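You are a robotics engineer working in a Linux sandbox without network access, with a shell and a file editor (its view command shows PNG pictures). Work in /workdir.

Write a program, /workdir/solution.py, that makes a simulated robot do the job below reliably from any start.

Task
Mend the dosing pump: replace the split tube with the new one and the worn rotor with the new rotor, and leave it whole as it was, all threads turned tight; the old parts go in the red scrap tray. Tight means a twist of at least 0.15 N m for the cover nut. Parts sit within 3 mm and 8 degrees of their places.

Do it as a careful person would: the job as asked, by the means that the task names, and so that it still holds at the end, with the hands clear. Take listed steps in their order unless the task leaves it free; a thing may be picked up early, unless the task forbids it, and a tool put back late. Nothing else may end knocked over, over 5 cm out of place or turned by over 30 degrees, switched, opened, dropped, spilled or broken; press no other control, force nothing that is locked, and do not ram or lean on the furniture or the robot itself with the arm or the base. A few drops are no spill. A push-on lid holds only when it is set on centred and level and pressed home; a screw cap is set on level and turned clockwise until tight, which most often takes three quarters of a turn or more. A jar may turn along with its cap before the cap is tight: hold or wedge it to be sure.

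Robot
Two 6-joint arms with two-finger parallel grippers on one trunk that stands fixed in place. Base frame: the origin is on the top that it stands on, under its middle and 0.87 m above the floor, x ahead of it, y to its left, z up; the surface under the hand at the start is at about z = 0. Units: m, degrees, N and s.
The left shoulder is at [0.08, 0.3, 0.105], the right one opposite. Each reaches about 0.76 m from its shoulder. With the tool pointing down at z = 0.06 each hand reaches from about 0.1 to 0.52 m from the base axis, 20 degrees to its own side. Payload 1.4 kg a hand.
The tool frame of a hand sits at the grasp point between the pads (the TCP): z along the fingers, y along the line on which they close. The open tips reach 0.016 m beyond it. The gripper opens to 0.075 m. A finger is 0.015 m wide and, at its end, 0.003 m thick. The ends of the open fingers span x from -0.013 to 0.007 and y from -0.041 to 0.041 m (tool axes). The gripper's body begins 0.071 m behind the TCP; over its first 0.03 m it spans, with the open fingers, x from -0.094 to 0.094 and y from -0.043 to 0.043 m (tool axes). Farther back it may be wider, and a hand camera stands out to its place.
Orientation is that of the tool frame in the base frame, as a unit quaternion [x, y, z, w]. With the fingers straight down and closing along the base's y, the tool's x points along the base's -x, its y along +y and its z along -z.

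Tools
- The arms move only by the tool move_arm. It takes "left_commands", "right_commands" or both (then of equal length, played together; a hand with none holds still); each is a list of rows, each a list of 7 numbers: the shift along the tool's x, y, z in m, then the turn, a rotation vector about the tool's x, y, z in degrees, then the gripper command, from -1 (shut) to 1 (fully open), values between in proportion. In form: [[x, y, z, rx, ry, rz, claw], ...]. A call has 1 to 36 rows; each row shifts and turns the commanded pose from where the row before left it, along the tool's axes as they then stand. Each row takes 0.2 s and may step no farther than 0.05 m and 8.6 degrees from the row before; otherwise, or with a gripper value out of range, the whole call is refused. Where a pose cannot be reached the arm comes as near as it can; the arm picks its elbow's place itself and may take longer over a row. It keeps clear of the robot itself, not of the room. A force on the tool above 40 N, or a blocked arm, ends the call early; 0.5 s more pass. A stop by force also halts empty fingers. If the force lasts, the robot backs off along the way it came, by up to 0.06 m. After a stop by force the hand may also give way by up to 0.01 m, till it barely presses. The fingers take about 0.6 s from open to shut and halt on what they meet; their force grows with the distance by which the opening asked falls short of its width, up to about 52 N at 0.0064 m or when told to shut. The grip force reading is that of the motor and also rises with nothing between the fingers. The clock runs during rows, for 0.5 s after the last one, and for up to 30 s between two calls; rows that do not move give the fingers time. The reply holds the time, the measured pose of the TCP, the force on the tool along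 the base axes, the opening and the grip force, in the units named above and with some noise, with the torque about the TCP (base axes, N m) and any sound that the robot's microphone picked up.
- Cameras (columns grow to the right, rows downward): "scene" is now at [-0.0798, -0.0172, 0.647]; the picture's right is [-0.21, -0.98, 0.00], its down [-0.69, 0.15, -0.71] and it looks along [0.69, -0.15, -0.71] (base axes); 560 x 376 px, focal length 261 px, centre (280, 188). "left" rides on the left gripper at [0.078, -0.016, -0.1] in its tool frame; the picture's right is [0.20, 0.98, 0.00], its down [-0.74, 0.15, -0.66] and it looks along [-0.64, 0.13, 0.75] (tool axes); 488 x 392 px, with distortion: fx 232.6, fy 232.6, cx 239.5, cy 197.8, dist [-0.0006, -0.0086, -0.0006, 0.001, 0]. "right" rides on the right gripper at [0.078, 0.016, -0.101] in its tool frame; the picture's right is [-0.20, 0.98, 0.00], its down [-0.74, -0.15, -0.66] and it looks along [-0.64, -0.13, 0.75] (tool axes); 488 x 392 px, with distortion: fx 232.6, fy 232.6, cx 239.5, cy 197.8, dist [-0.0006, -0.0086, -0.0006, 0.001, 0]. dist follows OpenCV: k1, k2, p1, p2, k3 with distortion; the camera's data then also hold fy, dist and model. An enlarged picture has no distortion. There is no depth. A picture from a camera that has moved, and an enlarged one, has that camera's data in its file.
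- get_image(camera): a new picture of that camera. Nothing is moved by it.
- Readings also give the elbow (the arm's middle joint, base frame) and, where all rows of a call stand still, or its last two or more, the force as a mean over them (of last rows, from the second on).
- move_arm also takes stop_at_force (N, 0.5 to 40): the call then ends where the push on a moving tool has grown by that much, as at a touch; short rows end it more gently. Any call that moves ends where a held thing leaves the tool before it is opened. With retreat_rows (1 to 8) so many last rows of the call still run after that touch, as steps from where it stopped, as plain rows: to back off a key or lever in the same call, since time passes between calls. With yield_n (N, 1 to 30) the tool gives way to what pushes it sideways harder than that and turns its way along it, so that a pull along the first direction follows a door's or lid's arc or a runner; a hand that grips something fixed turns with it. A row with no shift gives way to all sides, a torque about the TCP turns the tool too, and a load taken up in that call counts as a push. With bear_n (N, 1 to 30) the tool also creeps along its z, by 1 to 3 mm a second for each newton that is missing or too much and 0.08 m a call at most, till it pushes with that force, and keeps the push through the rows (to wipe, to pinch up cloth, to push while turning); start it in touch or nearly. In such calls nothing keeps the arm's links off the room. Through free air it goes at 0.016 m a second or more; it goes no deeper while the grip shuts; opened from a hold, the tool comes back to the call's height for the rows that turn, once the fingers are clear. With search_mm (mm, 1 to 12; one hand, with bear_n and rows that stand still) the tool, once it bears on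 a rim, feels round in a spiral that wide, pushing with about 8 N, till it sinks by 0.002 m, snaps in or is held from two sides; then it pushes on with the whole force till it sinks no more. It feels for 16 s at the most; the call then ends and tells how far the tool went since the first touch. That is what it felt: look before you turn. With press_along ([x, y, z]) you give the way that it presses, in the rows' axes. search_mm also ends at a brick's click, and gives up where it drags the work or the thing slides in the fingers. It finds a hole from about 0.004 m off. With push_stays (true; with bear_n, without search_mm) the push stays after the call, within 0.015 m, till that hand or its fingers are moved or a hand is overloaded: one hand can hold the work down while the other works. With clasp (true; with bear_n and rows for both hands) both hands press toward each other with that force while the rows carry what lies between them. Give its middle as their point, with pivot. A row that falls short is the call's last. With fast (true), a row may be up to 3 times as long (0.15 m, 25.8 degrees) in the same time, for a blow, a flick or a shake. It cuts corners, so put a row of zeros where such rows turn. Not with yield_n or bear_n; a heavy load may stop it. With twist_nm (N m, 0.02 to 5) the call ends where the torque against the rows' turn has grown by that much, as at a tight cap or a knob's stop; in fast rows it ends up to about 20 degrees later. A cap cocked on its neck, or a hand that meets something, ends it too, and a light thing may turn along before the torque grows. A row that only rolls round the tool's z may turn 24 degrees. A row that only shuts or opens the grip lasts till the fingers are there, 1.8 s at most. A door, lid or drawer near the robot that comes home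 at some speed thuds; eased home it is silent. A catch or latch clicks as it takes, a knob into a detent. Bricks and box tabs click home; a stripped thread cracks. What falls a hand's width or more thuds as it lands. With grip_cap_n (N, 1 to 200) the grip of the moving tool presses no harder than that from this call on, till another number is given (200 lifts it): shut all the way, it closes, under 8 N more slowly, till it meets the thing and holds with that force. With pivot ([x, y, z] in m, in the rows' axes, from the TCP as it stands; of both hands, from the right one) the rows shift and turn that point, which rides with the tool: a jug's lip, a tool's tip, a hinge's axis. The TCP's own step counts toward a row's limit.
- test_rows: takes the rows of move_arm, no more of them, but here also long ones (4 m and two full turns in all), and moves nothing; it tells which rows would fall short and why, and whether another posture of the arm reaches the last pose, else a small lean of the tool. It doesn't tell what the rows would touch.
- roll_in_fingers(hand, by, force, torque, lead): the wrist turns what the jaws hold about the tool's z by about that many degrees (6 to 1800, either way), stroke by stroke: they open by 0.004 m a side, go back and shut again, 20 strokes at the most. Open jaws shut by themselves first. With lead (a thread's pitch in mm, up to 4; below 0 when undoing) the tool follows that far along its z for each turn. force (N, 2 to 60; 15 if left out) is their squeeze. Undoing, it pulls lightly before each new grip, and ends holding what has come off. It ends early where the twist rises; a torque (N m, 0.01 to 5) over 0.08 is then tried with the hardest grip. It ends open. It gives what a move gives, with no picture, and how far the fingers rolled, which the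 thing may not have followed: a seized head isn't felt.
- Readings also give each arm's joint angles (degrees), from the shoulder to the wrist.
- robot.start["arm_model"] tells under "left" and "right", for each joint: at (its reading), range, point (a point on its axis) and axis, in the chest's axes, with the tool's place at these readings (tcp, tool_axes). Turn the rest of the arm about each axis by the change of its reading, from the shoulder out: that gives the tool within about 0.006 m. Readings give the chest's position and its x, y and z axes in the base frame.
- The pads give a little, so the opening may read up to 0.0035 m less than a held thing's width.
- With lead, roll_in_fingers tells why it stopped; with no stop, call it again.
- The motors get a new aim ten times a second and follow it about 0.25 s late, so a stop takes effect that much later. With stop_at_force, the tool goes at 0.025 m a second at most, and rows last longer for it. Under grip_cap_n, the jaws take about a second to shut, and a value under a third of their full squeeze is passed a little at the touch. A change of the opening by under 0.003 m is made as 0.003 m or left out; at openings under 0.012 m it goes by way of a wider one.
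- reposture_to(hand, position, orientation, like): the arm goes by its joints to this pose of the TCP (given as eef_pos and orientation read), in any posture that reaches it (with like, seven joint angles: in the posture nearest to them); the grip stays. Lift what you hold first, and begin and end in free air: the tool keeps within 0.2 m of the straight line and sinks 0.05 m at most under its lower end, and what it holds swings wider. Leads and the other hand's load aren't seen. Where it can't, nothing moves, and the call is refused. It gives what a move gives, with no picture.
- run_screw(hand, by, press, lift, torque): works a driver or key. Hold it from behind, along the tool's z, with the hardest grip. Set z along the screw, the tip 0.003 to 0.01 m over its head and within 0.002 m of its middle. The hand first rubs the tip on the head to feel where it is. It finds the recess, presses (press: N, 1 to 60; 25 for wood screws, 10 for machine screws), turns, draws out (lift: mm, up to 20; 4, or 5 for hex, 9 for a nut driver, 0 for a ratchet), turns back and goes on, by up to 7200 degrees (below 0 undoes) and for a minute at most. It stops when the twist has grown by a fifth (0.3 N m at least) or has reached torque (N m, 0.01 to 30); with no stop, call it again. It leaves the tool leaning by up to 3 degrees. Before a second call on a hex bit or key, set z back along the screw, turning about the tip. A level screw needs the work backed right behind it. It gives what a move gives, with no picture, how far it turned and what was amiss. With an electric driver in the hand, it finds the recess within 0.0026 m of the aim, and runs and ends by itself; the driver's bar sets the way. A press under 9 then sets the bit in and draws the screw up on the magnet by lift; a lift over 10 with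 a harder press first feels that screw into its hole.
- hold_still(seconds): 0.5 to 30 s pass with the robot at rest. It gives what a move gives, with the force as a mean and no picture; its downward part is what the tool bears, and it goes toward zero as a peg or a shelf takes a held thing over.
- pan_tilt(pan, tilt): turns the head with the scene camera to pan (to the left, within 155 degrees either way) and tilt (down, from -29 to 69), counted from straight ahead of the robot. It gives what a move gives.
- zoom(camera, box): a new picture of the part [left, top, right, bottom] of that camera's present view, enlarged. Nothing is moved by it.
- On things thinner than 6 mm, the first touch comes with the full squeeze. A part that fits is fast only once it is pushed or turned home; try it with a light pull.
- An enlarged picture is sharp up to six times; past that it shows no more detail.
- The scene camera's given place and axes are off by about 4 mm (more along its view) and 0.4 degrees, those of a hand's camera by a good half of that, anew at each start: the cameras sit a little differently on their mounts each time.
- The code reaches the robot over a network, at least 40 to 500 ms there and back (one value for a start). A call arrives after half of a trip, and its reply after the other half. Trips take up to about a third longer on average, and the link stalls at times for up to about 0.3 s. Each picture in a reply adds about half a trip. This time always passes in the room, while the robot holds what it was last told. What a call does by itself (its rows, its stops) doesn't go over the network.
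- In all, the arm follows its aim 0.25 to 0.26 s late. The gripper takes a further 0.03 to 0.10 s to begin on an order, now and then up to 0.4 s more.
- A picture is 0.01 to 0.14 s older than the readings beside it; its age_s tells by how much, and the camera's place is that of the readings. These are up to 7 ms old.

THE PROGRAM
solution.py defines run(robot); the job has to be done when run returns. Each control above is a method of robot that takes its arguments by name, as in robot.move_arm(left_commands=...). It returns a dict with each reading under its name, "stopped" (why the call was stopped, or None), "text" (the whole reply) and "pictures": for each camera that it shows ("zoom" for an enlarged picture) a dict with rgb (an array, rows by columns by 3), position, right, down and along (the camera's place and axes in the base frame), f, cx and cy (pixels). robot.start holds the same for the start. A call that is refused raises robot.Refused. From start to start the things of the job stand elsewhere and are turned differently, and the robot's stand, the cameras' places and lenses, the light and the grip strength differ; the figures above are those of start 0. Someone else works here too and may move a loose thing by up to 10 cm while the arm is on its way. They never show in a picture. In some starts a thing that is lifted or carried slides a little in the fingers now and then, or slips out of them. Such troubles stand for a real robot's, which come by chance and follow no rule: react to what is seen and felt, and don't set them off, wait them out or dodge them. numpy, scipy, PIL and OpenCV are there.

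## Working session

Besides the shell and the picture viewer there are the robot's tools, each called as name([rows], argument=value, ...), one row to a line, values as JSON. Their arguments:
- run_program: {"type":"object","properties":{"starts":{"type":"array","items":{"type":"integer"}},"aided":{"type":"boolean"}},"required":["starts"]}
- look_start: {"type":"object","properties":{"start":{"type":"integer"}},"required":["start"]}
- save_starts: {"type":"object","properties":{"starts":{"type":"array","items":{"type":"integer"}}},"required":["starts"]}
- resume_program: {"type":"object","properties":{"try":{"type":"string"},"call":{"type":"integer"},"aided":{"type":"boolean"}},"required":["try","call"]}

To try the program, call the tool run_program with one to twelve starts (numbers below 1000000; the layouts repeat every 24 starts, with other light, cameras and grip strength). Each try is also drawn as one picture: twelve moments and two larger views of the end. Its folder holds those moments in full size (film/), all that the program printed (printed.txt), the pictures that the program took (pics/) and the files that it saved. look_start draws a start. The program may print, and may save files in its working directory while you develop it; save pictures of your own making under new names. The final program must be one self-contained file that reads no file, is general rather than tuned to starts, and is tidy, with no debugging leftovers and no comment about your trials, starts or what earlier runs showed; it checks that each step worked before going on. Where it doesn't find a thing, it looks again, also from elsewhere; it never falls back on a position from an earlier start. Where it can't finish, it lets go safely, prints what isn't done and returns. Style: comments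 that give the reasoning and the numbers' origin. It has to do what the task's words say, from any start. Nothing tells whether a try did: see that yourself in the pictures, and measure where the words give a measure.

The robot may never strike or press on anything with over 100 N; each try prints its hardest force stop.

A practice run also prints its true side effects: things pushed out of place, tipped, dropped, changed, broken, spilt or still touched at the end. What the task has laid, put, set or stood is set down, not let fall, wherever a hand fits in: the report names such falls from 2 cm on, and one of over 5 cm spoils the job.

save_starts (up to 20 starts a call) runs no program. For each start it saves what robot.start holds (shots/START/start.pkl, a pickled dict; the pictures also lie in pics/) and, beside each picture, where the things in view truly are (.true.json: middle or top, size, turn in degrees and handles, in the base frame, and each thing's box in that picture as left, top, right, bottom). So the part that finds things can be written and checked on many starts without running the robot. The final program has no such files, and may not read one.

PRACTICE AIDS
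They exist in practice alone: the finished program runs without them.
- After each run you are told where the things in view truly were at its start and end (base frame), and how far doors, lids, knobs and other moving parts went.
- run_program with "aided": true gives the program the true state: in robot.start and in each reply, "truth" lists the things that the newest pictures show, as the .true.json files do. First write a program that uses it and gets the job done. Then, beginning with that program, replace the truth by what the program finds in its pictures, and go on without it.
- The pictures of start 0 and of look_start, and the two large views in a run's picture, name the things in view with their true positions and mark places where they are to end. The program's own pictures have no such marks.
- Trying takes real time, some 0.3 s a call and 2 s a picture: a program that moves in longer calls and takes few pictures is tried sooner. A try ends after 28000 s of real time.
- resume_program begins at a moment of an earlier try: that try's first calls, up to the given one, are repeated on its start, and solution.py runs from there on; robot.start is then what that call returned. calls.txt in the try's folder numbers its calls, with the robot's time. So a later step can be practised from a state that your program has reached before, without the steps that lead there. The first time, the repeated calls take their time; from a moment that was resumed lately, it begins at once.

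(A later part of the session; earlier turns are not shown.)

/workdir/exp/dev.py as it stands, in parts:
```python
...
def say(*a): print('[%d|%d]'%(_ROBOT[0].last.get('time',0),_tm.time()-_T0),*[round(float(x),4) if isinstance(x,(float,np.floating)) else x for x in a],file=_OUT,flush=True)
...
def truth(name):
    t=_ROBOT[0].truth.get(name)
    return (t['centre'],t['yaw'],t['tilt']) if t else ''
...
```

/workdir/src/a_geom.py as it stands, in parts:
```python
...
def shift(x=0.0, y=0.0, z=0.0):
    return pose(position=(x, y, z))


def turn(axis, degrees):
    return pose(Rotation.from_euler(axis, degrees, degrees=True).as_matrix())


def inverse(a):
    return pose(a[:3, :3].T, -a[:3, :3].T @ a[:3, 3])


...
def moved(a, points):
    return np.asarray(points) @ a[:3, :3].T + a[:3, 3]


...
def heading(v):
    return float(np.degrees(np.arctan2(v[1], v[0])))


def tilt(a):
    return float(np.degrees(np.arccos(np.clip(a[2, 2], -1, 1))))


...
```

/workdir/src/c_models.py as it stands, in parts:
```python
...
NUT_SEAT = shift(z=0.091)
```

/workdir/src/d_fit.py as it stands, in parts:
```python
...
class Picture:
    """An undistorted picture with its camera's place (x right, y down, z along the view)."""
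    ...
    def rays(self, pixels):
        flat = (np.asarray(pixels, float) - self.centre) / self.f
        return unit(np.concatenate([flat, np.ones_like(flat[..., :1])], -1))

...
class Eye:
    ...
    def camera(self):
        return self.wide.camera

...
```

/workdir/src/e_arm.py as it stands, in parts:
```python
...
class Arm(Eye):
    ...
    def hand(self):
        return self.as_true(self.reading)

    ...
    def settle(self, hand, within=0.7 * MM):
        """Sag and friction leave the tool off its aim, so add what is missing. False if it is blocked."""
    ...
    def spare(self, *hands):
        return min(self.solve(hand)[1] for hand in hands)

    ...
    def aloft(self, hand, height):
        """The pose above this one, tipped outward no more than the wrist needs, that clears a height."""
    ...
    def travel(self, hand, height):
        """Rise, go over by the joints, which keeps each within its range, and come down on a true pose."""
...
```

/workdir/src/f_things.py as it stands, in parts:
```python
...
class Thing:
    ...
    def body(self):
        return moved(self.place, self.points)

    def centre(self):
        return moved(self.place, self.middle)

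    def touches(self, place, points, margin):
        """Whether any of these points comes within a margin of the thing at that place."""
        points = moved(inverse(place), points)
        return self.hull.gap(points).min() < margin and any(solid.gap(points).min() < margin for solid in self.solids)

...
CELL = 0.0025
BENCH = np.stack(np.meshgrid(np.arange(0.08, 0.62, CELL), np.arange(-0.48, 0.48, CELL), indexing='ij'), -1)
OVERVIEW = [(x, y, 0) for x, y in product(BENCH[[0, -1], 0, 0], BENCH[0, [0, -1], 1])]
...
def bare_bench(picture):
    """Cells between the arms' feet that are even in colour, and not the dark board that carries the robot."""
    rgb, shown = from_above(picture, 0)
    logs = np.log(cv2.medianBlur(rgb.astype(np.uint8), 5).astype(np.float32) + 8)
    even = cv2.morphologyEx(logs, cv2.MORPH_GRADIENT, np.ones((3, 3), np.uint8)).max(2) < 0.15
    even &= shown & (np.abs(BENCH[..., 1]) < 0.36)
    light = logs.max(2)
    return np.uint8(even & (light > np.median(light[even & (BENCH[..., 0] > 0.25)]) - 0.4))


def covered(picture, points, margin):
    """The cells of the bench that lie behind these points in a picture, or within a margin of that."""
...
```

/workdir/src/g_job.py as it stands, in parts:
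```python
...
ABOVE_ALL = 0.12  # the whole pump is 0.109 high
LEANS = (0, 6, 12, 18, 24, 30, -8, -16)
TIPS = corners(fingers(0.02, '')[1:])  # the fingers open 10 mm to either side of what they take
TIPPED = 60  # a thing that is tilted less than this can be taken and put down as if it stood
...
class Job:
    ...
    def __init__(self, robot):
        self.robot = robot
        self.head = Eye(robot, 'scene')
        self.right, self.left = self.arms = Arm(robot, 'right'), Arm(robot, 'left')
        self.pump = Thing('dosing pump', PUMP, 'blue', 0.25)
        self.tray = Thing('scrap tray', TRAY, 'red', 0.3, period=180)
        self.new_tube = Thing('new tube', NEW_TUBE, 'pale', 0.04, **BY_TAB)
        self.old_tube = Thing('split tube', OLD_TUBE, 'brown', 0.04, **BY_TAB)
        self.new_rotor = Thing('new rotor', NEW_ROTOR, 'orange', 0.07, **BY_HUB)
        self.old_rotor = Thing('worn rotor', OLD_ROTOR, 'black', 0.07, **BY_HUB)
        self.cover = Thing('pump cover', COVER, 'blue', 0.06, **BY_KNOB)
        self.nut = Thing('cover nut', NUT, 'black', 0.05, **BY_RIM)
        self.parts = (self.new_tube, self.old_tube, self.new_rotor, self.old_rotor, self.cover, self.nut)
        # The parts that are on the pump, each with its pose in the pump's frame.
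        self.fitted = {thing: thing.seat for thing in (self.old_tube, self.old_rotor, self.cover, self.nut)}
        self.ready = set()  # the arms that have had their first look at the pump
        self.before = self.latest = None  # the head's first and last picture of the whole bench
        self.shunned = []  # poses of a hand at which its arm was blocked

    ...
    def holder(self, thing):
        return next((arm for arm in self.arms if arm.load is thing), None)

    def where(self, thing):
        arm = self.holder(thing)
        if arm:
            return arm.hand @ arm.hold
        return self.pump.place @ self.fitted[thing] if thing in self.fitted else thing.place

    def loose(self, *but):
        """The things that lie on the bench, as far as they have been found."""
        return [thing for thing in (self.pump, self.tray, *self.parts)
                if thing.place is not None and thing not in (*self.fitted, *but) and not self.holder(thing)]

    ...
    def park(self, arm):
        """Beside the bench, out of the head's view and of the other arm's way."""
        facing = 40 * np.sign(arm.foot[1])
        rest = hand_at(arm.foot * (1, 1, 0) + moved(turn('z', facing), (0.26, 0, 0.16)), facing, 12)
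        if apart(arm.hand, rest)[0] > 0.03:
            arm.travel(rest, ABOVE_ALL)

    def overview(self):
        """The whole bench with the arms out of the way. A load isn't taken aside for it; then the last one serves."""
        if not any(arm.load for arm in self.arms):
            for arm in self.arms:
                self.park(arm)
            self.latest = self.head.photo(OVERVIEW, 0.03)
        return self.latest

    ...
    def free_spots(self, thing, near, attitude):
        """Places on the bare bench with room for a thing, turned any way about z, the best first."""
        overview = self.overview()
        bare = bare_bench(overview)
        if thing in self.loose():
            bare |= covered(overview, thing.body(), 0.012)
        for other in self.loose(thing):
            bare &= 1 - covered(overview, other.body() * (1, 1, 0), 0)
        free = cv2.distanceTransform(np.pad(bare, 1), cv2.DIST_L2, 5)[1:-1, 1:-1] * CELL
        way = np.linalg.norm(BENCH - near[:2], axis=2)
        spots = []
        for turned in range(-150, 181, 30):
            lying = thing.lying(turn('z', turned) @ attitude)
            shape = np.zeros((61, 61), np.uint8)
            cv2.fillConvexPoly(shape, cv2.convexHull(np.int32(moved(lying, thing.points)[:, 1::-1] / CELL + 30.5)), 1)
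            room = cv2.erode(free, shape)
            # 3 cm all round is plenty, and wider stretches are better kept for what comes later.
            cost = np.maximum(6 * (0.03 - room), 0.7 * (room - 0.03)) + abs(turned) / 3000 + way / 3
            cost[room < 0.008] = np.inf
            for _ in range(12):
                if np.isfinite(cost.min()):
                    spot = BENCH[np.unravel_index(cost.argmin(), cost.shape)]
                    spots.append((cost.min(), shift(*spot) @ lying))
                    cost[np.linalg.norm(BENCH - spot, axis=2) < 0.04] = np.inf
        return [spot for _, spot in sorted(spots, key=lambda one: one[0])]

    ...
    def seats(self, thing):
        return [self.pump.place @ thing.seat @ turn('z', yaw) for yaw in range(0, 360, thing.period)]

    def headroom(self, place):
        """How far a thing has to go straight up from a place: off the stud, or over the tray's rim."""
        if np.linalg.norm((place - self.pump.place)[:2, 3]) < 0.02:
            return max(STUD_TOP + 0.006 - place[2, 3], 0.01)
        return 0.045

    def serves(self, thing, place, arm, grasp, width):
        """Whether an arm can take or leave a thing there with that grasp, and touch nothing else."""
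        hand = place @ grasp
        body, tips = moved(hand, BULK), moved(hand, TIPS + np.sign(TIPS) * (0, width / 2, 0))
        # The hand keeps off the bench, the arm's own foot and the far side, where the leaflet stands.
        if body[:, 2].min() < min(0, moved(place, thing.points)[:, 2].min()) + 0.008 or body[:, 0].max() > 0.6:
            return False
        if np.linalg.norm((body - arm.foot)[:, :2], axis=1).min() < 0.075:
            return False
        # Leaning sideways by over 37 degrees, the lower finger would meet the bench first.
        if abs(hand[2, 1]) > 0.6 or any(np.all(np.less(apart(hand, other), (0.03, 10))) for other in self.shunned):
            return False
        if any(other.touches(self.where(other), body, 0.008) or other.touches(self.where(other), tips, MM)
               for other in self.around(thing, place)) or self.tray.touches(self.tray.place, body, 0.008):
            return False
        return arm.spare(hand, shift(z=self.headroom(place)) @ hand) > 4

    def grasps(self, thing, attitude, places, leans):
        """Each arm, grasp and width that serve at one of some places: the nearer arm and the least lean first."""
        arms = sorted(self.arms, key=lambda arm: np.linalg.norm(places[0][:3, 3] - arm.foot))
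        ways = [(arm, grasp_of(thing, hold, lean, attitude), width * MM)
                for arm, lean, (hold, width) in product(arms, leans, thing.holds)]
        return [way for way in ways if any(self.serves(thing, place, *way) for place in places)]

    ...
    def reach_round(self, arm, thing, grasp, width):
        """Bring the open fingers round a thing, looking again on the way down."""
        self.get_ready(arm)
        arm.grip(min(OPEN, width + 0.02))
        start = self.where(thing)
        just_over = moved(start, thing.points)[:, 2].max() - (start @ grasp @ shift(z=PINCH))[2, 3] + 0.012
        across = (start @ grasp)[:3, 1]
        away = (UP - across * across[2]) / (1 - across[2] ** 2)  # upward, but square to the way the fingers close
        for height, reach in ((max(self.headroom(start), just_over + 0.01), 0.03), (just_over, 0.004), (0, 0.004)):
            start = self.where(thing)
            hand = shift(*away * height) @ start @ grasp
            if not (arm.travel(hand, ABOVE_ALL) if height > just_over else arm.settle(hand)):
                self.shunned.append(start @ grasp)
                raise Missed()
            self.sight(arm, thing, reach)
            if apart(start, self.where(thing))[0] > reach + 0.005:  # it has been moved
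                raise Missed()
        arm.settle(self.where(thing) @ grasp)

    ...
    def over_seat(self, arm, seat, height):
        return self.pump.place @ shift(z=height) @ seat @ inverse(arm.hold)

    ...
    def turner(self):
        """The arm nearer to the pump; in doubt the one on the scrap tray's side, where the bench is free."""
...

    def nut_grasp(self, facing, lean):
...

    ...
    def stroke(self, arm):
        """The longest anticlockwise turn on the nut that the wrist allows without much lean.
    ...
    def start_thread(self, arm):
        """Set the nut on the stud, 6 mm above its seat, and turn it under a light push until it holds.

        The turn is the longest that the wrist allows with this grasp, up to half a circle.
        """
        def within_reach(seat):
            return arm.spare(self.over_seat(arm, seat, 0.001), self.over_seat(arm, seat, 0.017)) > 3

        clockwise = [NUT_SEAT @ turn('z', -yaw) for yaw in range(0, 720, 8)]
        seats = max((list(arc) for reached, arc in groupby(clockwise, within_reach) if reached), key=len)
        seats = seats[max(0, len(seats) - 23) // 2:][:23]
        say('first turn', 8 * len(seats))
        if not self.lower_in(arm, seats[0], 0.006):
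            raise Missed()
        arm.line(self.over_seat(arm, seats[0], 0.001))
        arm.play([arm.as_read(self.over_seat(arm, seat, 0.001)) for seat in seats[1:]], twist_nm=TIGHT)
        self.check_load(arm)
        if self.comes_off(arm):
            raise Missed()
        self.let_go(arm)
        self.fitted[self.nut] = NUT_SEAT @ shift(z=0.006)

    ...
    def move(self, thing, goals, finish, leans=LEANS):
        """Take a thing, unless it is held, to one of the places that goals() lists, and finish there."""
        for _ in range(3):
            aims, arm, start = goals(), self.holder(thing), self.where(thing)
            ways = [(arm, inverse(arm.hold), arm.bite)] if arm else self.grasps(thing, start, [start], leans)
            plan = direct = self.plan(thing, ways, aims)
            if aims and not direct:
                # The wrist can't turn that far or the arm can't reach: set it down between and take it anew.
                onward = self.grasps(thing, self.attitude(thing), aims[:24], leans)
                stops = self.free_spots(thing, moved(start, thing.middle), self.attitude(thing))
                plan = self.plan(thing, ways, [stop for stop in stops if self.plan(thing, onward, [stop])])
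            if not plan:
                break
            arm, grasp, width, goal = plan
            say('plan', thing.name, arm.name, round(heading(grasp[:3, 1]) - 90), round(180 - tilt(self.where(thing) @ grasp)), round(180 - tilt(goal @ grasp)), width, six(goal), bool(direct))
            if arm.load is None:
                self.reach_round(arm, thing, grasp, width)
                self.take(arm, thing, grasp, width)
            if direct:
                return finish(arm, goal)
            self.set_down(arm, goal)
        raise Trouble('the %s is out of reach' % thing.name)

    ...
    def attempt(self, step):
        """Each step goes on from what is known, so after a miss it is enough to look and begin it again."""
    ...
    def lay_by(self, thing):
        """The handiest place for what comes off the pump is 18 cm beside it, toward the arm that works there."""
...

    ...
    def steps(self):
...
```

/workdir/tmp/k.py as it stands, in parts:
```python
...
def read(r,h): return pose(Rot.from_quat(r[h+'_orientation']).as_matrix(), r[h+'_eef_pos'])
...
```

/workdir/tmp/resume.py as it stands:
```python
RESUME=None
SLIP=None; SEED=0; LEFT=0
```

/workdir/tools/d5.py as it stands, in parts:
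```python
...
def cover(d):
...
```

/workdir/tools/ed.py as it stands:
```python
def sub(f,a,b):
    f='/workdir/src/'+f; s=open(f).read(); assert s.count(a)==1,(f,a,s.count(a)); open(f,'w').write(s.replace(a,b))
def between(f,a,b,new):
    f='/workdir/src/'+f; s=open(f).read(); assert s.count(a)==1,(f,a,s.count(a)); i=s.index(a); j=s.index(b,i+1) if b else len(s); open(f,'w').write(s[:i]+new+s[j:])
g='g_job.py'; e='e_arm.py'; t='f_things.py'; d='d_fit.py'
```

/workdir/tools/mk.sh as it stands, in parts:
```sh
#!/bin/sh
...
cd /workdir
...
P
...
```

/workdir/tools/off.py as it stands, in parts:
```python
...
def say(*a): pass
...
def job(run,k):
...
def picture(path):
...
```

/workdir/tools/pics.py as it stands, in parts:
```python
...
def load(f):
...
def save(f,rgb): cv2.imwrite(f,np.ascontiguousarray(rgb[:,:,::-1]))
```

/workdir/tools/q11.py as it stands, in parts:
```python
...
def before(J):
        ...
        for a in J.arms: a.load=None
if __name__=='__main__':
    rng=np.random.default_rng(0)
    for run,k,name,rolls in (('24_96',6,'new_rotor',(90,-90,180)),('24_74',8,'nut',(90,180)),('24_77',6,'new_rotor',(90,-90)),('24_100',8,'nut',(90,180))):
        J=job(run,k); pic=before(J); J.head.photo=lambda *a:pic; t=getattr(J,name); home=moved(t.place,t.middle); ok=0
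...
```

```bash
cd /workdir/tools; python3 - <<'P'
from ed import *
sub(g,'''        The turn is the longest that the wrist allows with this grasp, up to half a circle.
''','''        The thread catches within 30 degrees, so the middle 80 of the arc that the wrist allows will do.
''')
sub(g,"seats = seats[max(0, len(seats) - 23) // 2:][:23]","seats = seats[max(0, len(seats) - 11) // 2:][:11]")
sub(g,"if not (arm.travel(hand, ABOVE_ALL) if height > just_over else arm.settle(hand)):","if not (arm.travel(arm.aloft(hand, 0), ABOVE_ALL) if height > just_over else arm.settle(hand)):")
P
cat > q14.py <<'P'
"""planner sweep: things moved by up to 10 cm"""
from off import *
from q11 import before
import time
def trial(J,t,place,step):
    log=[]
    t.place=place; J.fitted.pop(t,None)
    def reach(arm,thing,grasp,width):
        h=shift(z=0.045)@J.where(thing)@grasp; arm.aloft(arm.aloft(h,0),ABOVE_ALL)
    J.reach_round=reach
    def take(arm,thing,grasp,width): arm.load,arm.hold,arm.bite=thing,inverse(grasp),width; log.append('%s%d/%d'%(arm.name[0],width*1000,180-tilt(thing.place@grasp)))
    def put(arm,goal,base=None): arm.aloft(shift(z=0.045)@goal@inverse(arm.hold),0.112); log.append('via'); arm.load.place=goal; arm.load=None
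    def insert(arm,goal): arm.aloft(shift(z=J.headroom(goal))@goal@inverse(arm.hold),0.112); arm.load=None
    def thread(arm):
        ok=lambda seat:arm.spare(J.over_seat(arm,seat,0.001),J.over_seat(arm,seat,0.017))>3
        n=max(len(list(a)) for r,a in groupby([NUT_SEAT@turn('z',-y) for y in range(0,720,8)],ok) if r); log.append('arc%d'%(8*n-8)); arm.load=None
    J.take=take; J.set_down=put; J.insert=insert; J.start_thread=thread
    J.where=lambda thing:(thing.place if thing not in J.fitted else J.pump.place@J.fitted[thing])
    try: step(); return True,log
    except Exception as e: return False,log+[repr(e)]
    finally:
        for a in J.arms: a.load=None
if __name__=='__main__':
    rng=np.random.default_rng(int(sys.argv[1])); N=int(sys.argv[2])
    for run in sys.argv[3:]:
        for k,name in ((5,'new_tube'),(6,'new_rotor'),(7,'cover'),(8,'nut')):
            try: J=job(run,k)
            except FileNotFoundError: continue
            pic=before(J); J.head.photo=lambda *a:pic; t=getattr(J,name); home=t.place.copy(); mid=t.centre(); out=[]
            for i in range(N):
                for _ in range(99):
                    a=rng.uniform(0,6.283); r=rng.uniform(0.05,0.1)
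                    p=shift(*mid[:2]+r*np.array([np.cos(a),np.sin(a)]))@turn('z',rng.uniform(-20,20))@shift(*-mid[:2])@home
                    b=moved(p,t.points)
                    if b[:,0].min()>0.15 and not any(o.touches(J.where(o),b*(1,1,0)+(0,0,0.003),0.006) or o.touches(J.where(o),b,0.006) for o in (*J.loose(t),)): break
                t0=time.time(); ok,log=trial(J,t,p,J.steps()[k][1])
                print('ok ' if ok else 'BAD',run,name,mid[:2].round(2),moved(p,t.middle)[:2].round(3),round(heading(p[:3,0])),log,round(time.time()-t0),flush=True)
P
export OMP_NUM_THREADS=1 OPENBLAS_NUM_THREADS=1
(python3 q14.py 1 6 $(for s in $(seq 36 47); do echo 32_$s; done) > ../tmp/sw1.txt 2>&1 &
python3 q14.py 2 6 $(for s in $(seq 72 83); do echo 23_$s; done) > ../tmp/sw2.txt 2>&1 & wait); cat ../tmp/sw[12].txt | cut -c1-3 | sort | uniq -c; grep -hv "^ok" ../tmp/sw[12].txt | cut -c1-200
```

```text
Still running in the background as job /tmp/bash_jobs.1000/45cb42323d98 (pid 8802).
```

```bash
cd /workdir; cat /tmp/bash_jobs.1000/45cb42323d98/stdout | cut -c1-200; echo; cat tmp/sw[12].txt | grep -o "arc[0-9]*" | sort | uniq -c | sort -k2.4n | head -12; grep -c via tmp/sw[12].txt; cat tmp/sw[12].txt | awk '{print $NF}' | sort -n | tail -5
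```

```text
      3    
      2   F
     24 BAD
      1 Key
      1 Tra
    264 ok 
BAD 32_38 cover [ 0.47 -0.03] [ 0.555 -0.077] -96 ["Trouble('the pump cover is out of reach')"] 29
BAD 32_39 cover [ 0.53 -0.09] [ 0.576 -0.04 ] -86 ["Trouble('the pump cover is out of reach')"] 11
BAD 32_39 cover [ 0.53 -0.09] [ 0.582 -0.097] -74 ["Trouble('the pump cover is out of reach')"] 8
BAD 32_39 cover [ 0.53 -0.09] [ 0.617 -0.132] -79 ["Trouble('the pump cover is out of reach')"] 9
BAD 32_39 cover [ 0.53 -0.09] [ 0.609 -0.041] -77 ["Trouble('the pump cover is out of reach')"] 8
BAD 32_39 cover [ 0.53 -0.09] [ 0.57  -0.013] -95 ["Trouble('the pump cover is out of reach')"] 9
BAD 32_40 cover [ 0.5  -0.06] [ 0.553 -0.13 ] -124 ["Trouble('the pump cover is out of reach')"] 12
BAD 32_40 cover [ 0.5  -0.06] [0.55  0.017] -101 ["Trouble('the pump cover is out of reach')"] 14
BAD 32_43 new_tube [0.47 0.26] [0.504 0.185] 70 ["Trouble('the new tube is out of reach')"] 3
BAD 32_43 new_tube [0.47 0.26] [0.547 0.25 ] 72 ["Trouble('the new tube is out of reach')"] 3
BAD 32_43 new_tube [0.47 0.26] [0.562 0.251] 89 ["Trouble('the new tube is out of reach')"] 3
BAD 32_43 new_tube [0.47 0.26] [0.547 0.233] 62 ["Trouble('the new tube is out of reach')"] 3
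BAD 32_44 nut [ 0.53 -0.24] [ 0.608 -0.273] -111 ["Trouble('the cover nut is out of reach')"] 47
BAD 32_44 nut [ 0.53 -0.24] [ 0.608 -0.228] -106 ["Trouble('the cover nut is out of reach')"] 48
BAD 32_44 nut [ 0.53 -0.24] [ 0.604 -0.292] -83 ["Trouble('the cover nut is out of reach')"] 50
BAD 32_45 new_tube [0.47 0.24] [0.563 0.254] -17 ["Trouble('the new tube is out of reach')"] 3
BAD 32_45 cover [ 0.48 -0.09] [ 0.557 -0.091] -108 ["Trouble('the pump cover is out of reach')"] 13
BAD 32_46 new_tube [0.49 0.32] [0.56  0.354] -118 ["Trouble('the new tube is out of reach')"] 3
BAD 32_46 cover [ 0.5  -0.01] [0.544 0.022] -99 ["Trouble('the pump cover is out of reach')"] 21
BAD 32_46 cover [ 0.5  -0.01] [0.561 0.027] -88 ["Trouble('the pump cover is out of reach')"] 19
BAD 32_46 cover [ 0.5  -0.01] [0.565 0.027] -89 ["Trouble('the pump cover is out of reach')"] 21
BAD 32_46 cover [ 0.5  -0.01] [ 0.551 -0.057] -97 ["Trouble('the pump cover is out of reach')"] 18
BAD 32_47 new_tube [0.46 0.31] [0.533 0.341] 91 ["Trouble('the new tube is out of reach')"] 5
BAD 32_47 new_tube [0.46 0.31] [0.516 0.386] 75 ["Trouble('the new tube is out of reach')"] 4
Traceback (most recent call last):
  File "/workdir/tools/q14.py", line 29, in <module>
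    pic=before(J); J.head.photo=lambda *a:pic; t=getattr(J,name); home=t.place.copy(); mid=t.centre(); out=[]
  File "/workdir/tools/q11.py", line 4, in before
    b=J.S['before']; p=Picture(dict(b,rgb=cv2.imdecode(b['jpg'],1),right=(1,0,0),down=(0,1,0),along=(0,0,1),position=(0,0,0))); p.camera=J.S['head']; return p
      ~~~^^^^^^^^^^
KeyError: 'before'

      1 arc24
      1 arc32
      1 arc40
      1 arc48
      2 arc160
      2 arc176
      3 arc192
      7 arc224
      8 arc240
     13 arc184
     30 arc232
tmp/sw1.txt:18
tmp/sw2.txt:0
21
29
47
48
50
```

```bash
cd /workdir; python3 - <<'P'
import glob,json,numpy as np
L={}
for f in glob.glob('shots/*/pics/*scene.true.json')+glob.glob('shots/*/*scene.true.json'):
    j=json.load(open(f)); j=j if isinstance(j,list) else j.get('things',j)
    for t in j:
        if 'leaflet' in t['name']: L[f.split('/')[1]]=t
for k in sorted(L,key=int)[:3]: print(k,L[k])
P
python3 - <<'P'
import glob,pickle,numpy as np,re
# displacements of resting things while nothing holds them
for d in sorted(glob.glob('/workdir/runs/0[1-3]*')):
    try: items=pickle.load(open(d+'/log.pkl','rb'))
    except Exception: continue
    if 'INJECT' in open(d+'/out.txt').read(): continue
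    last={}; shut=-1
    for i,(n,kw,r) in enumerate(items):
        if any(r.get(s+'_finger_force',0)>15 for s in('left','right')): shut=i; held=np.array(r['left_eef_pos'] if r['left_finger_force']>15 else r['right_eef_pos'])
        for t in r.get('truth',[]):
            c=np.array(t['centre']); p=last.get(t['name'])
            near=min(np.linalg.norm(np.array(r.get(s+'_eef_pos',[9,9,9]))-c) for s in('left','right'))
            if p is not None and np.linalg.norm(c-p[0])>0.012 and abs(c[2]-p[0][2])<0.002 and (c[2]<0.03 or 'pump' in t['name'] and 'cover' not in t['name']) and np.linalg.norm(c-p[0])<0.125 and p[1]>shut and 'leaf' not in t['name']:
                print(d[14:],t['name'],p[0][:2],'->',c[:2],np.linalg.norm(c-p[0]).round(3),round(t['yaw']-p[2]))
            last[t['name']]=(c,i,t.get('yaw',0))
P
```

```text
0 {'name': 'pump leaflet', 'centre': [0.772, 0.038, 0.133], 'size': [0.42, 0.193, 0.265], 'yaw': -103.0, 'tilt': 0, 'foot_top_z': [0.0, 0.265], 'box': [151, 86, 276, 175]}
1 {'name': 'pump leaflet', 'centre': [0.753, 0.066, 0.133], 'size': [0.42, 0.193, 0.265], 'yaw': -108.0, 'tilt': 0, 'foot_top_z': [0.0, 0.265], 'box': [188, 11, 312, 124]}
2 {'name': 'pump leaflet', 'centre': [0.782, -0.102, 0.133], 'size': [0.42, 0.193, 0.265], 'yaw': -78.0, 'tilt': 0, 'foot_top_z': [0.0, 0.265], 'box': [247, 42, 362, 141]}Traceback (most recent call last):
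  File "<stdin>", line 11, in <module>
KeyError: 'centre'
```

```bash
cd /workdir; cat > tools/q15.py <<'P'
import glob,pickle,numpy as np,re
for d in sorted(glob.glob('/workdir/runs/0[1-9]*')):
    try: items=pickle.load(open(d+'/log.pkl','rb')); out=open(d+'/out.txt').read()
    except Exception: continue
    if 'INJECT' in out: continue
    last={}; still={}; hand=None
    for i,(n,kw,r) in enumerate(items):
        if 'left_eef_pos' in r: hand=r
        for t in r.get('truth',[]):
            if 'centre' not in t: continue
            c=np.array(t['centre']); p=last.get(t['name'])
            if hand and any(hand[s+'_finger_force']>15 and np.linalg.norm(np.array(hand[s+'_eef_pos'])-c)<0.07 for s in('left','right')): last.pop(t['name'],None); continue
            if p is not None and 0.012<np.linalg.norm(c-p[0])<0.125 and abs(c[2]-p[0][2])<0.005 and (c[2]<0.03 or t['name']=='dosing pump'):
                print(d[14:],t['name'],p[0][:2],'->',c[:2],np.linalg.norm(c-p[0]).round(3),round(t['yaw']-p[2]))
            last[t['name']]=(c,i,t.get('yaw',0))
P
python3 tools/q15.py
```

```text
017_start31 new tube [0.399 0.257] -> [0.382 0.259] 0.017 1
017_start31 new tube [0.382 0.259] -> [0.333 0.266] 0.049 -1
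017_start34 cover nut [ 0.494 -0.122] -> [ 0.541 -0.159] 0.06 4
021_start27 new tube [0.391 0.171] -> [0.375 0.184] 0.021 1
021_start27 new tube [0.375 0.184] -> [0.364 0.193] 0.014 0
021_start27 new tube [0.364 0.193] -> [0.328 0.221] 0.046 0
021_start48 new rotor [0.267 0.274] -> [0.276 0.245] 0.03 -1
021_start48 new rotor [0.276 0.245] -> [0.282 0.221] 0.025 -1
021_start57 new rotor [0.252 0.258] -> [0.264 0.231] 0.03 -1
021_start57 new rotor [0.264 0.231] -> [0.279 0.197] 0.037 -2
023_start72 new rotor [0.271 0.267] -> [0.309 0.186] 0.089 -4
023_start79 new rotor [0.286 0.168] -> [0.32 0.15] 0.038 1
023_start79 new rotor [0.32 0.15] -> [0.352 0.134] 0.036 3
027_start129 pump cover [0.452 0.033] -> [0.417 0.   ] 0.048 1
027_start130 new rotor [0.477 0.201] -> [0.432 0.231] 0.054 -1
027_start130 new rotor [0.432 0.231] -> [0.421 0.238] 0.013 -1
030_start23 new tube [0.463 0.315] -> [0.414 0.304] 0.05 0
030_start23 new tube [0.414 0.304] -> [0.401 0.301] 0.013 1
030_start23 new tube [0.401 0.301] -> [0.386 0.298] 0.015 -1
032_start43 cover nut [ 0.26 -0.17] -> [ 0.243 -0.135] 0.039 -3
032_start43 cover nut [ 0.243 -0.135] -> [ 0.234 -0.116] 0.021 0
032_start44 new tube [0.343 0.244] -> [0.365 0.253] 0.024 5
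032_start44 new tube [0.365 0.253] -> [0.402 0.268] 0.04 4
032_start46 new tube [0.479 0.319] -> [0.434 0.32 ] 0.045 -12
032_start47 pump cover [ 0.43  -0.065] -> [ 0.47  -0.045] 0.045 -4
032_start47 pump cover [ 0.47  -0.045] -> [ 0.497 -0.032] 0.03 -3
```

```bash
cd /workdir; ls shots/2 shots/2/pics 2>/dev/null | head -20; python3 - <<'P'
from PIL import Image
import glob
f=[f for f in glob.glob('shots/1/**/*scene.png',recursive=True)][0]; print(f)
a=Image.open(f).crop((170,0,330,140)).resize((960,840),Image.BICUBIC); a.save('tmp/m.png')
P
```

```text
shots/2:
pics
start.pkl

shots/2/pics:
000_left.json
000_left.png
000_left.true.json
000_right.json
000_right.png
000_right.true.json
000_scene.json
000_scene.png
000_scene.true.json
shots/1/pics/000_scene.png
```

View /workdir/tmp/m.png

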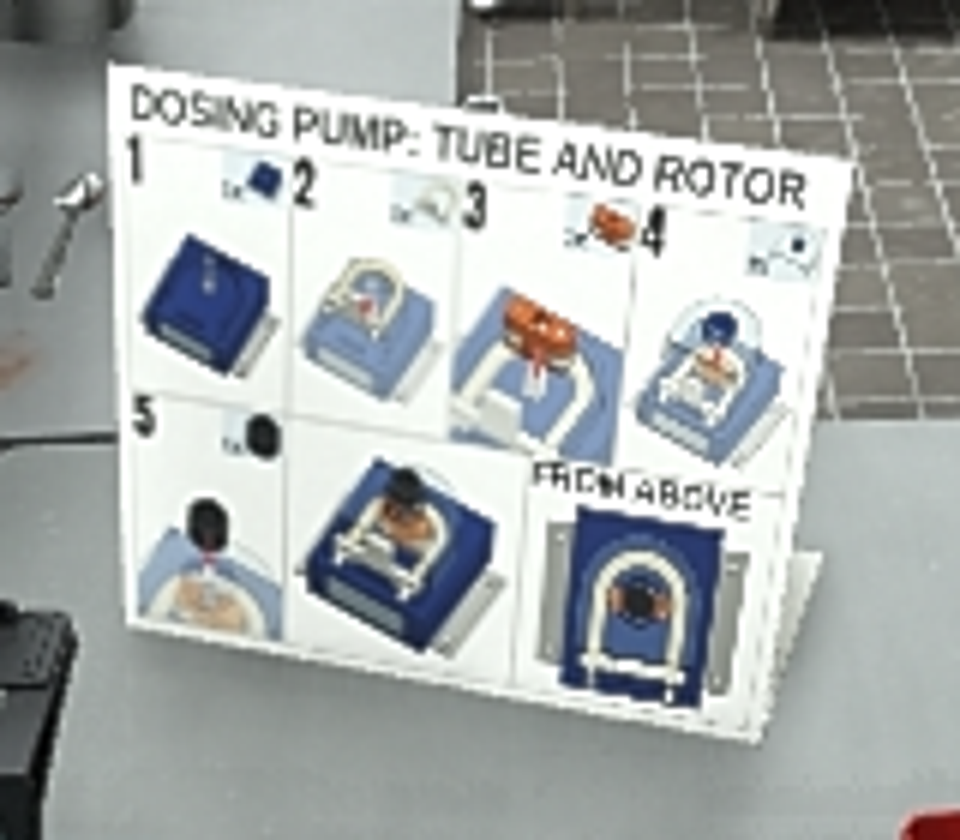

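```bash
cd /workdir/tools; python3 - <<'P'
from off import *
p=Picture(picture('/workdir/shots/1/pics/000_scene.png'))
for (u,v),z in (((128,625),0),((760,742),0),((110,66),0.265),((852,162),0.265)):
    r=p.camera[:3,:3]@p.rays(np.array([170+u/6,v/6])); e=p.camera[:3,3]; print(e+r*(z-e[2])/r[2])
L=[(0.772,0.038,-103),(0.753,0.066,-108),(0.782,-0.102,-78),(0.698,0.022,-95),(0.756,-0.059,-72),(0.748,0.1,-94),(0.723,0.034,-89),(0.669,-0.135,-89),(0.7,0.027,-96),(0.749,0.041,-69),(0.717,0.068,-101),(0.714,0.038,-102),(0.701,-0.135,-87),(0.696,-0.006,-100),(0.74,-0.047,-87),(0.73,-0.068,-100),(0.751,0.143,-93),(0.759,0.133,-95),(0.734,-0.069,-90),(0.74,0.131,-90),(0.69,0.052,-99),(0.761,0.107,-75),(0.721,0.128,-93),(0.758,-0.089,-84)]
print([round(float(x-0.0965*np.cos(np.radians(a+90))-0.21*abs(np.sin(np.radians(a+90)))),3) for x,y,a in L])
for run in ['32_%d'%s for s in range(36,48)]+['26_%d'%s for s in range(96,108)]:
    try: J=job(run,3); print(run,'pump',J.pump.place[:2,3].round(2),'nut',J.nut.centre()[:2].round(2),'cover',J.cover.centre()[:2].round(2))
    except Exception as e: print(run,'-')
P
```

```text
[0.745 0.299 0.   ]
[ 0.612 -0.104  0.   ]
[0.884 0.25  0.265]
[ 0.749 -0.15   0.265]
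[0.631, 0.596, 0.644, 0.584, 0.599, 0.637, 0.623, 0.569, 0.582, 0.584, 0.582, 0.576, 0.594, 0.564, 0.633, 0.598, 0.644, 0.645, 0.637, 0.643, 0.562, 0.613, 0.614, 0.64]
32_36 pump [ 0.34 -0.06] nut [ 0.25 -0.16] cover [ 0.22 -0.27]
32_37 pump [ 0.4  -0.06] nut [ 0.31 -0.17] cover [ 0.25 -0.24]
32_38 pump [0.29 0.01] nut [ 0.26 -0.12] cover [ 0.47 -0.03]
32_39 pump [ 0.34 -0.04] nut [ 0.21 -0.19] cover [ 0.53 -0.09]
32_40 pump [0.34 0.01] nut [ 0.37 -0.13] cover [ 0.5  -0.06]
32_41 pump [ 0.28 -0.  ] nut [ 0.25 -0.18] cover [ 0.44 -0.08]
32_42 pump [ 0.22 -0.07] nut [ 0.2  -0.26] cover [ 0.29 -0.28]
32_43 pump [0.27 0.  ] nut [ 0.27 -0.18] cover [0.44 0.03]
32_44 pump [ 0.41 -0.06] nut [ 0.53 -0.24] cover [ 0.24 -0.11]
32_45 pump [ 0.31 -0.01] nut [ 0.28 -0.16] cover [ 0.48 -0.09]
32_46 pump [ 0.31 -0.01] nut [ 0.45 -0.1 ] cover [ 0.5  -0.01]
32_47 pump [ 0.26 -0.02] nut [ 0.24 -0.15] cover [ 0.43 -0.06]
26_96 pump [ 0.33 -0.06] nut [ 0.27 -0.22] cover [ 0.52 -0.13]
26_97 pump [ 0.37 -0.02] nut [ 0.31 -0.14] cover [ 0.54 -0.1 ]
26_98 pump [ 0.32 -0.06] nut [ 0.31 -0.24] cover [ 0.51 -0.13]
26_99 pump [ 0.38 -0.07] nut [ 0.29 -0.25] cover [ 0.24 -0.17]
26_100 -
26_101 pump [ 0.22 -0.01] nut [ 0.24 -0.19] cover [ 0.31 -0.27]
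26_102 pump [ 0.31 -0.06] nut [ 0.3  -0.24] cover [ 0.22 -0.21]
26_103 pump [ 0.22 -0.07] nut [ 0.25 -0.26] cover [ 0.43 -0.11]
26_104 pump [ 0.29 -0.04] nut [ 0.29 -0.22] cover [ 0.45 -0.13]
26_105 pump [0.23 0.01] nut [ 0.3  -0.12] cover [ 0.42 -0.01]
26_106 pump [ 0.39 -0.02] nut [ 0.49 -0.13] cover [ 0.55 -0.21]
26_107 -
```

```bash
cd /workdir/tools; python3 - <<'P'
from ed import *
sub(g,'''        # The hand keeps off the bench, the arm's own foot and the far side, where the leaflet stands.
        if body[:, 2].min() < min(0, moved(place, thing.points)[:, 2].min()) + 0.008 or body[:, 0].max() > 0.6:
            return False
        if np.linalg.norm((body - arm.foot)[:, :2], axis=1).min() < 0.075:
            return False
''','''        points = moved(place, thing.points)
        # The hand keeps off the bench and the arm's own foot.
        if body[:, 2].min() < min(0, points[:, 2].min()) + 0.008:
            return False
        if np.linalg.norm((body - arm.foot)[:, :2], axis=1).min() < 0.075:
            return False
        # The leaflet stands behind everything else, 0.56 m ahead or more, and leans back by 0.55 in 1.
        if (body[:, 0] - 0.55 * body[:, 2]).max() > max(0.56, points[:, 0].max()):
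            return False
''')
sub(g,'''            ways = [(arm, inverse(arm.hold), arm.bite)] if arm else self.grasps(thing, start, [start], leans)
            plan = direct = self.plan(thing, ways, aims)
            if aims and not direct:
                # The wrist can't turn that far or the arm can't reach: set it down between and take it anew.
''','''            ways = [(arm, inverse(arm.hold), arm.bite)] if arm else self.grasps(thing, start, [start], leans)
            plan = direct = self.plan(thing, ways, aims)
            if aims and not direct:
                # The wrist can't turn that far or the arm can't reach: set it down between and take it anew.
                ways = ways or self.grasps(thing, start, [start], FAR_LEANS)
''')
sub(g,'''LEANS = (0, 6, 12, 18, 24, 30, -8, -16)
''','''LEANS = (0, 6, 12, 18, 24, 30, -8, -16)  # the farther out, the more the wrist needs the hand to lean
FAR_LEANS = (34, 38, 42, 46)  # these give too flat a view to fit a part, but will do to fetch it nearer
''')
sub(t,"np.arange(0.08, 0.62, CELL)","np.arange(0.08, 0.64, CELL)")
sub(t,"    even &= shown & (np.abs(BENCH[..., 1]) < 0.36)\n","    even &= shown & (np.abs(BENCH[..., 1]) < 0.36) & (BENCH[..., 0] < 0.6)\n")
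sub(t,'''"""Cells between the arms' feet that are even in colour, and not the dark board that carries the robot."""''','''"""Cells in easy reach that are even in colour, and not the dark board that carries the robot."""''')
sub(g,'''            # 3 cm all round is plenty, and wider stretches are better kept for what comes later.
            cost = np.maximum(6 * (0.03 - room), 0.7 * (room - 0.03)) + abs(turned) / 3000 + way / 3
''','''            # 3 cm all round is plenty, and wider stretches are better kept for what comes later.
            cost = np.maximum(6 * (0.03 - room), 0.7 * (room - 0.03)) + abs(turned) / 3000 + way / 3
            cost += np.maximum(0, BENCH[..., 0] - 0.45)  # from farther out, a shove could take it beyond reach
''')
P
cat > q16.py <<'P'
"""lay-by plan offline, then far shoves"""
from off import *
from q11 import before
from q14 import trial
import time
for run in sys.argv[1:]:
    try: J=job(run,1); pic=before(J)
    except Exception: continue
    J.head.photo=lambda *a:pic; out=[]
    J.reach_round=lambda *a:None
    def take(arm,thing,grasp,width): J.fitted.pop(thing,None); arm.load,arm.hold,arm.bite=thing,inverse(grasp),width
    def put(arm,goal,base=None): arm.load.place=goal; arm.load=None
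    J.take=take; J.set_down=put
    arm=J.turner(); s=J.stroke(arm); take(arm,J.nut,J.nut_grasp(s.last,s.lean),0.029); J.where=lambda t:(J.pump.place@t.seat if J.holder(t) or t in J.fitted else t.place)
    J.lay_by(J.nut); J.lay_by(J.cover)
    room=min(np.linalg.norm(J.cover.body()[::7,None,:2]-o.body()[None,::5,:2],axis=2).min() for o in J.loose(J.cover))
    print(run,'nut',J.nut.centre()[:2].round(2),'cover',J.cover.centre()[:2].round(2),round(room,3),flush=True)
P
export OMP_NUM_THREADS=1 OPENBLAS_NUM_THREADS=1
python3 q16.py $(for s in $(seq 36 47); do echo 32_$s; done) > ../tmp/l1.txt 2>&1 & python3 q16.py $(for s in $(seq 96 107); do echo 26_$s; done) > ../tmp/l2.txt 2>&1; wait; cat ../tmp/l[12].txt
```

```text
Traceback (most recent call last):
  File "/workdir/tools/q16.py", line 15, in <module>
    J.lay_by(J.nut); J.lay_by(J.cover)
    ~~~~~~~~^^^^^^^
  File "/workdir/src/g_job.py", line 681, in lay_by
    self.move(thing, lambda: self.free_spots(thing, beside, self.attitude(thing)), self.set_down)
    ~~~~~~~~~^^^^^^^^^^^^^^^^^^^^^^^^^^^^^^^^^^^^^^^^^^^^^^^^^^^^^^^^^^^^^^^^^^^^^^^^^^^^^^^^^^^^
  File "/workdir/src/g_job.py", line 615, in move
    aims, arm, start = goals(), self.holder(thing), self.where(thing)
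                       ~~~~~^^
  File "/workdir/src/g_job.py", line 681, in <lambda>
    self.move(thing, lambda: self.free_spots(thing, beside, self.attitude(thing)), self.set_down)
                             ~~~~~~~~~~~~~~~^^^^^^^^^^^^^^^^^^^^^^^^^^^^^^^^^^^^^
  File "/workdir/src/g_job.py", line 227, in free_spots
    bare = bare_bench(overview)
  File "/workdir/src/f_things.py", line 57, in bare_bench
    rgb, shown = from_above(picture, 0)
                 ~~~~~~~~~~^^^^^^^^^^^^
  File "/workdir/src/f_things.py", line 50, in from_above
    seen = moved(inverse(picture.camera), np.dstack([BENCH, np.full(BENCH.shape[:2], height)]))
                         ^^^^^^^^^^^^^^
AttributeError: 'NoneType' object has no attribute 'camera'
Traceback (most recent call last):
  File "/workdir/tools/q16.py", line 15, in <module>
    J.lay_by(J.nut); J.lay_by(J.cover)
    ~~~~~~~~^^^^^^^
  File "/workdir/src/g_job.py", line 681, in lay_by
    self.move(thing, lambda: self.free_spots(thing, beside, self.attitude(thing)), self.set_down)
    ~~~~~~~~~^^^^^^^^^^^^^^^^^^^^^^^^^^^^^^^^^^^^^^^^^^^^^^^^^^^^^^^^^^^^^^^^^^^^^^^^^^^^^^^^^^^^
  File "/workdir/src/g_job.py", line 615, in move
    aims, arm, start = goals(), self.holder(thing), self.where(thing)
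                       ~~~~~^^
  File "/workdir/src/g_job.py", line 681, in <lambda>
    self.move(thing, lambda: self.free_spots(thing, beside, self.attitude(thing)), self.set_down)
                             ~~~~~~~~~~~~~~~^^^^^^^^^^^^^^^^^^^^^^^^^^^^^^^^^^^^^
  File "/workdir/src/g_job.py", line 227, in free_spots
    bare = bare_bench(overview)
  File "/workdir/src/f_things.py", line 57, in bare_bench
    rgb, shown = from_above(picture, 0)
                 ~~~~~~~~~~^^^^^^^^^^^^
  File "/workdir/src/f_things.py", line 50, in from_above
    seen = moved(inverse(picture.camera), np.dstack([BENCH, np.full(BENCH.shape[:2], height)]))
                         ^^^^^^^^^^^^^^
AttributeError: 'NoneType' object has no attribute 'camera'
```

```bash
cd /workdir/tools; sed -i 's/J.head.photo=lambda \*a:pic; out=\[\]/J.head.photo=lambda *a:pic; J.latest=pic/' q16.py; sed -i 's/J.head.photo=lambda \*a:pic; t=getattr/J.head.photo=lambda *a:pic; J.latest=pic; t=getattr/' q14.py
export OMP_NUM_THREADS=1 OPENBLAS_NUM_THREADS=1
python3 q16.py $(for s in $(seq 36 47); do echo 32_$s; done) > ../tmp/l1.txt 2>&1 & python3 q16.py $(for s in $(seq 96 107); do echo 26_$s; done) > ../tmp/l2.txt 2>&1; wait; cat ../tmp/l[12].txt
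```

```text
32_36 nut [ 0.25 -0.16] cover [ 0.22 -0.24] 0.02
32_37 nut [ 0.31 -0.17] cover [ 0.25 -0.24] 0.035
32_38 nut [ 0.25 -0.16] cover [ 0.45 -0.12] 0.059
32_39 nut [ 0.22 -0.18] cover [0.22 0.07] 0.022
32_40 nut [ 0.31 -0.12] cover [ 0.5  -0.06] 0.069
32_41 nut [ 0.25 -0.18] cover [ 0.44 -0.08] 0.048
32_42 nut [ 0.2  -0.25] cover [ 0.29 -0.27] 0.042
32_43 nut [ 0.27 -0.18] cover [0.44 0.03] 0.063
32_44 nut [ 0.29 -0.14] cover [ 0.25 -0.05] 0.031
32_45 nut [ 0.25 -0.16] cover [ 0.48 -0.09] 0.063
32_46 nut [ 0.25 -0.12] cover [ 0.48 -0.07] 0.032
32_47 nut [ 0.24 -0.15] cover [ 0.44 -0.06] 0.033
26_96 nut [ 0.27 -0.23] cover [ 0.51 -0.14] 0.054
26_97 nut [ 0.31 -0.14] cover [ 0.54 -0.09] 0.017
26_98 nut [ 0.31 -0.24] cover [ 0.27 -0.3 ] 0.012
26_99 nut [ 0.29 -0.26] cover [ 0.24 -0.18] 0.031
26_101 nut [ 0.24 -0.19] cover [ 0.29 -0.28] 0.038
26_102 nut [ 0.3  -0.24] cover [ 0.22 -0.28] 0.029
26_103 nut [ 0.25 -0.26] cover [ 0.42 -0.12] 0.066
26_104 nut [ 0.28 -0.22] cover [ 0.47 -0.13] 0.064
26_105 nut [ 0.34 -0.12] cover [ 0.4  -0.03] 0.034
26_106 nut [ 0.29 -0.13] cover [ 0.53 -0.17] 0.057
26_107 nut [ 0.21 -0.21] cover [ 0.46 -0.16] 0.037
```

```bash
cd /workdir/tools; python3 - <<'P'
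from ed import *
sub(g,'''            cost += np.maximum(0, BENCH[..., 0] - 0.45)  # from farther out, a shove could take it beyond reach
''','')
sub(t," & (BENCH[..., 0] < 0.6)\n"," & (BENCH[..., 0] < 0.62)\n")
P
sed -i 's/except FileNotFoundError: continue/except FileNotFoundError: continue\n            if not J.S.get("before"): continue/' q14.py
export OMP_NUM_THREADS=1 OPENBLAS_NUM_THREADS=1
(python3 q14.py 1 6 $(for s in $(seq 36 47); do echo 32_$s; done) > ../tmp/sw1.txt 2>&1 &
python3 q14.py 2 6 $(for s in $(seq 96 107); do echo 26_$s; done) 24_100 > ../tmp/sw2.txt 2>&1 & wait); cat ../tmp/sw[12].txt | cut -c1-3 | sort | uniq -c; grep -hv "^ok" ../tmp/sw[12].txt | cut -c1-200
```

```text
    546 ok 
```

```bash
cd /workdir; cat tmp/sw[12].txt | grep -E "/(3[4-9]|4[0-9])'" | cut -c1-150;  cat tmp/sw[12].txt | grep -o "arc[0-9]*" | sort | uniq -c | sort -k2.4n | head -5; grep -c via tmp/sw[12].txt; cat tmp/sw[12].txt | awk '{print $NF}' | sort -n | tail -5
```

```text
ok  26_96 new_rotor [0.26 0.28] [0.18  0.267] 72 ['r20/34', 'via', 'l20/12'] 16
ok  26_96 new_rotor [0.26 0.28] [0.171 0.312] 62 ['r20/42', 'via', 'l20/12'] 14
ok  26_97 cover [ 0.54 -0.1 ] [ 0.621 -0.125] -95 ['r38/38', 'via', 'r38/30'] 16
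ok  26_97 cover [ 0.54 -0.1 ] [ 0.601 -0.115] -115 ['r38/34', 'via', 'r38/30'] 17
ok  26_97 cover [ 0.54 -0.1 ] [ 0.593 -0.121] -104 ['r38/34', 'via', 'r38/24'] 16
      1 arc208
      1 arc24
      1 arc32
      1 arc40
      1 arc48
tmp/sw1.txt:23
tmp/sw2.txt:12
16
16
17
18
28
```

```bash
cd /workdir/tools; python3 - <<'P'
from ed import *
sub(g,'''FAR_LEANS = (34, 38, 42, 46)  # these give too flat a view to fit a part, but will do to fetch it nearer
''','''STEEP_LEANS = (-24, -32, 34, 38, 42, 46)  # these give too flat a view to fit a part, but will do to fetch it
''')
sub(g,"[start], FAR_LEANS)","[start], STEEP_LEANS)")
sub(g,'''        # The hand keeps off the bench and the arm's own foot.
''','''        # The hand keeps off the bench and the arms' feet.
''')
sub(g,'''        if np.linalg.norm((body - arm.foot)[:, :2], axis=1).min() < 0.075:
''','''        if any(np.linalg.norm((body - one.foot)[:, :2], axis=1).min() < 0.075 for one in self.arms):
''')
P
cd /workdir; cp exp/main.py exp/main_far.py; cat >> exp/main_far.py <<'P'
_cp=checkpoint
def checkpoint(J,steps):
    _cp(J,steps)
    t={'fit the new tube':J.new_tube,'fit the new rotor':J.new_rotor,'put the cover on':J.cover,'put the nut on':J.nut}.get(steps[0][0])
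    if not t: return
    home=t.place.copy(); mid=t.centre()
    def goals():
        ov=J.overview(); bare=bare_bench(ov)|covered(ov,t.body(),0.012)
        for o in J.loose(t): bare&=1-covered(ov,o.body()*(1,1,0),0)
        free=cv2.distanceTransform(np.pad(bare,1),cv2.DIST_L2,5)[1:-1,1:-1]*CELL; out=[]
        for dx,dy in product(np.arange(-0.1,0.16,0.01),np.arange(-0.1,0.11,0.02)):
            p=shift(dx,dy)@t.place; b=moved(p,t.points); ij=np.clip(((b[:,:2]-BENCH[0,0])/CELL).astype(int),0,np.array(free.shape)-1)
            c=moved(p,t.middle)
            if 0.05<np.hypot(*(c-mid)[:2])<0.15 and free[ij[:,0],ij[:,1]].min()>0.006: out.append(p)
        out.sort(key=lambda p:-abs(moved(p,t.middle)[0]-0.37)); return out[:10]
    try:
        J.attempt(lambda:J.move(t,goals,J.set_down,(18,24,30,34,38,42,0,6,12,-8,-16,-24)))
    except Trouble as e: say('no shove',t.name,e)
    for a in J.arms: J.park(a)
    say('SHOVED',t.name,mid.round(3).tolist(),truth(t.name))
    t.place=home
P
MAIN=exp/main_far.py tools/mk.sh
```

```text
(no output)
```

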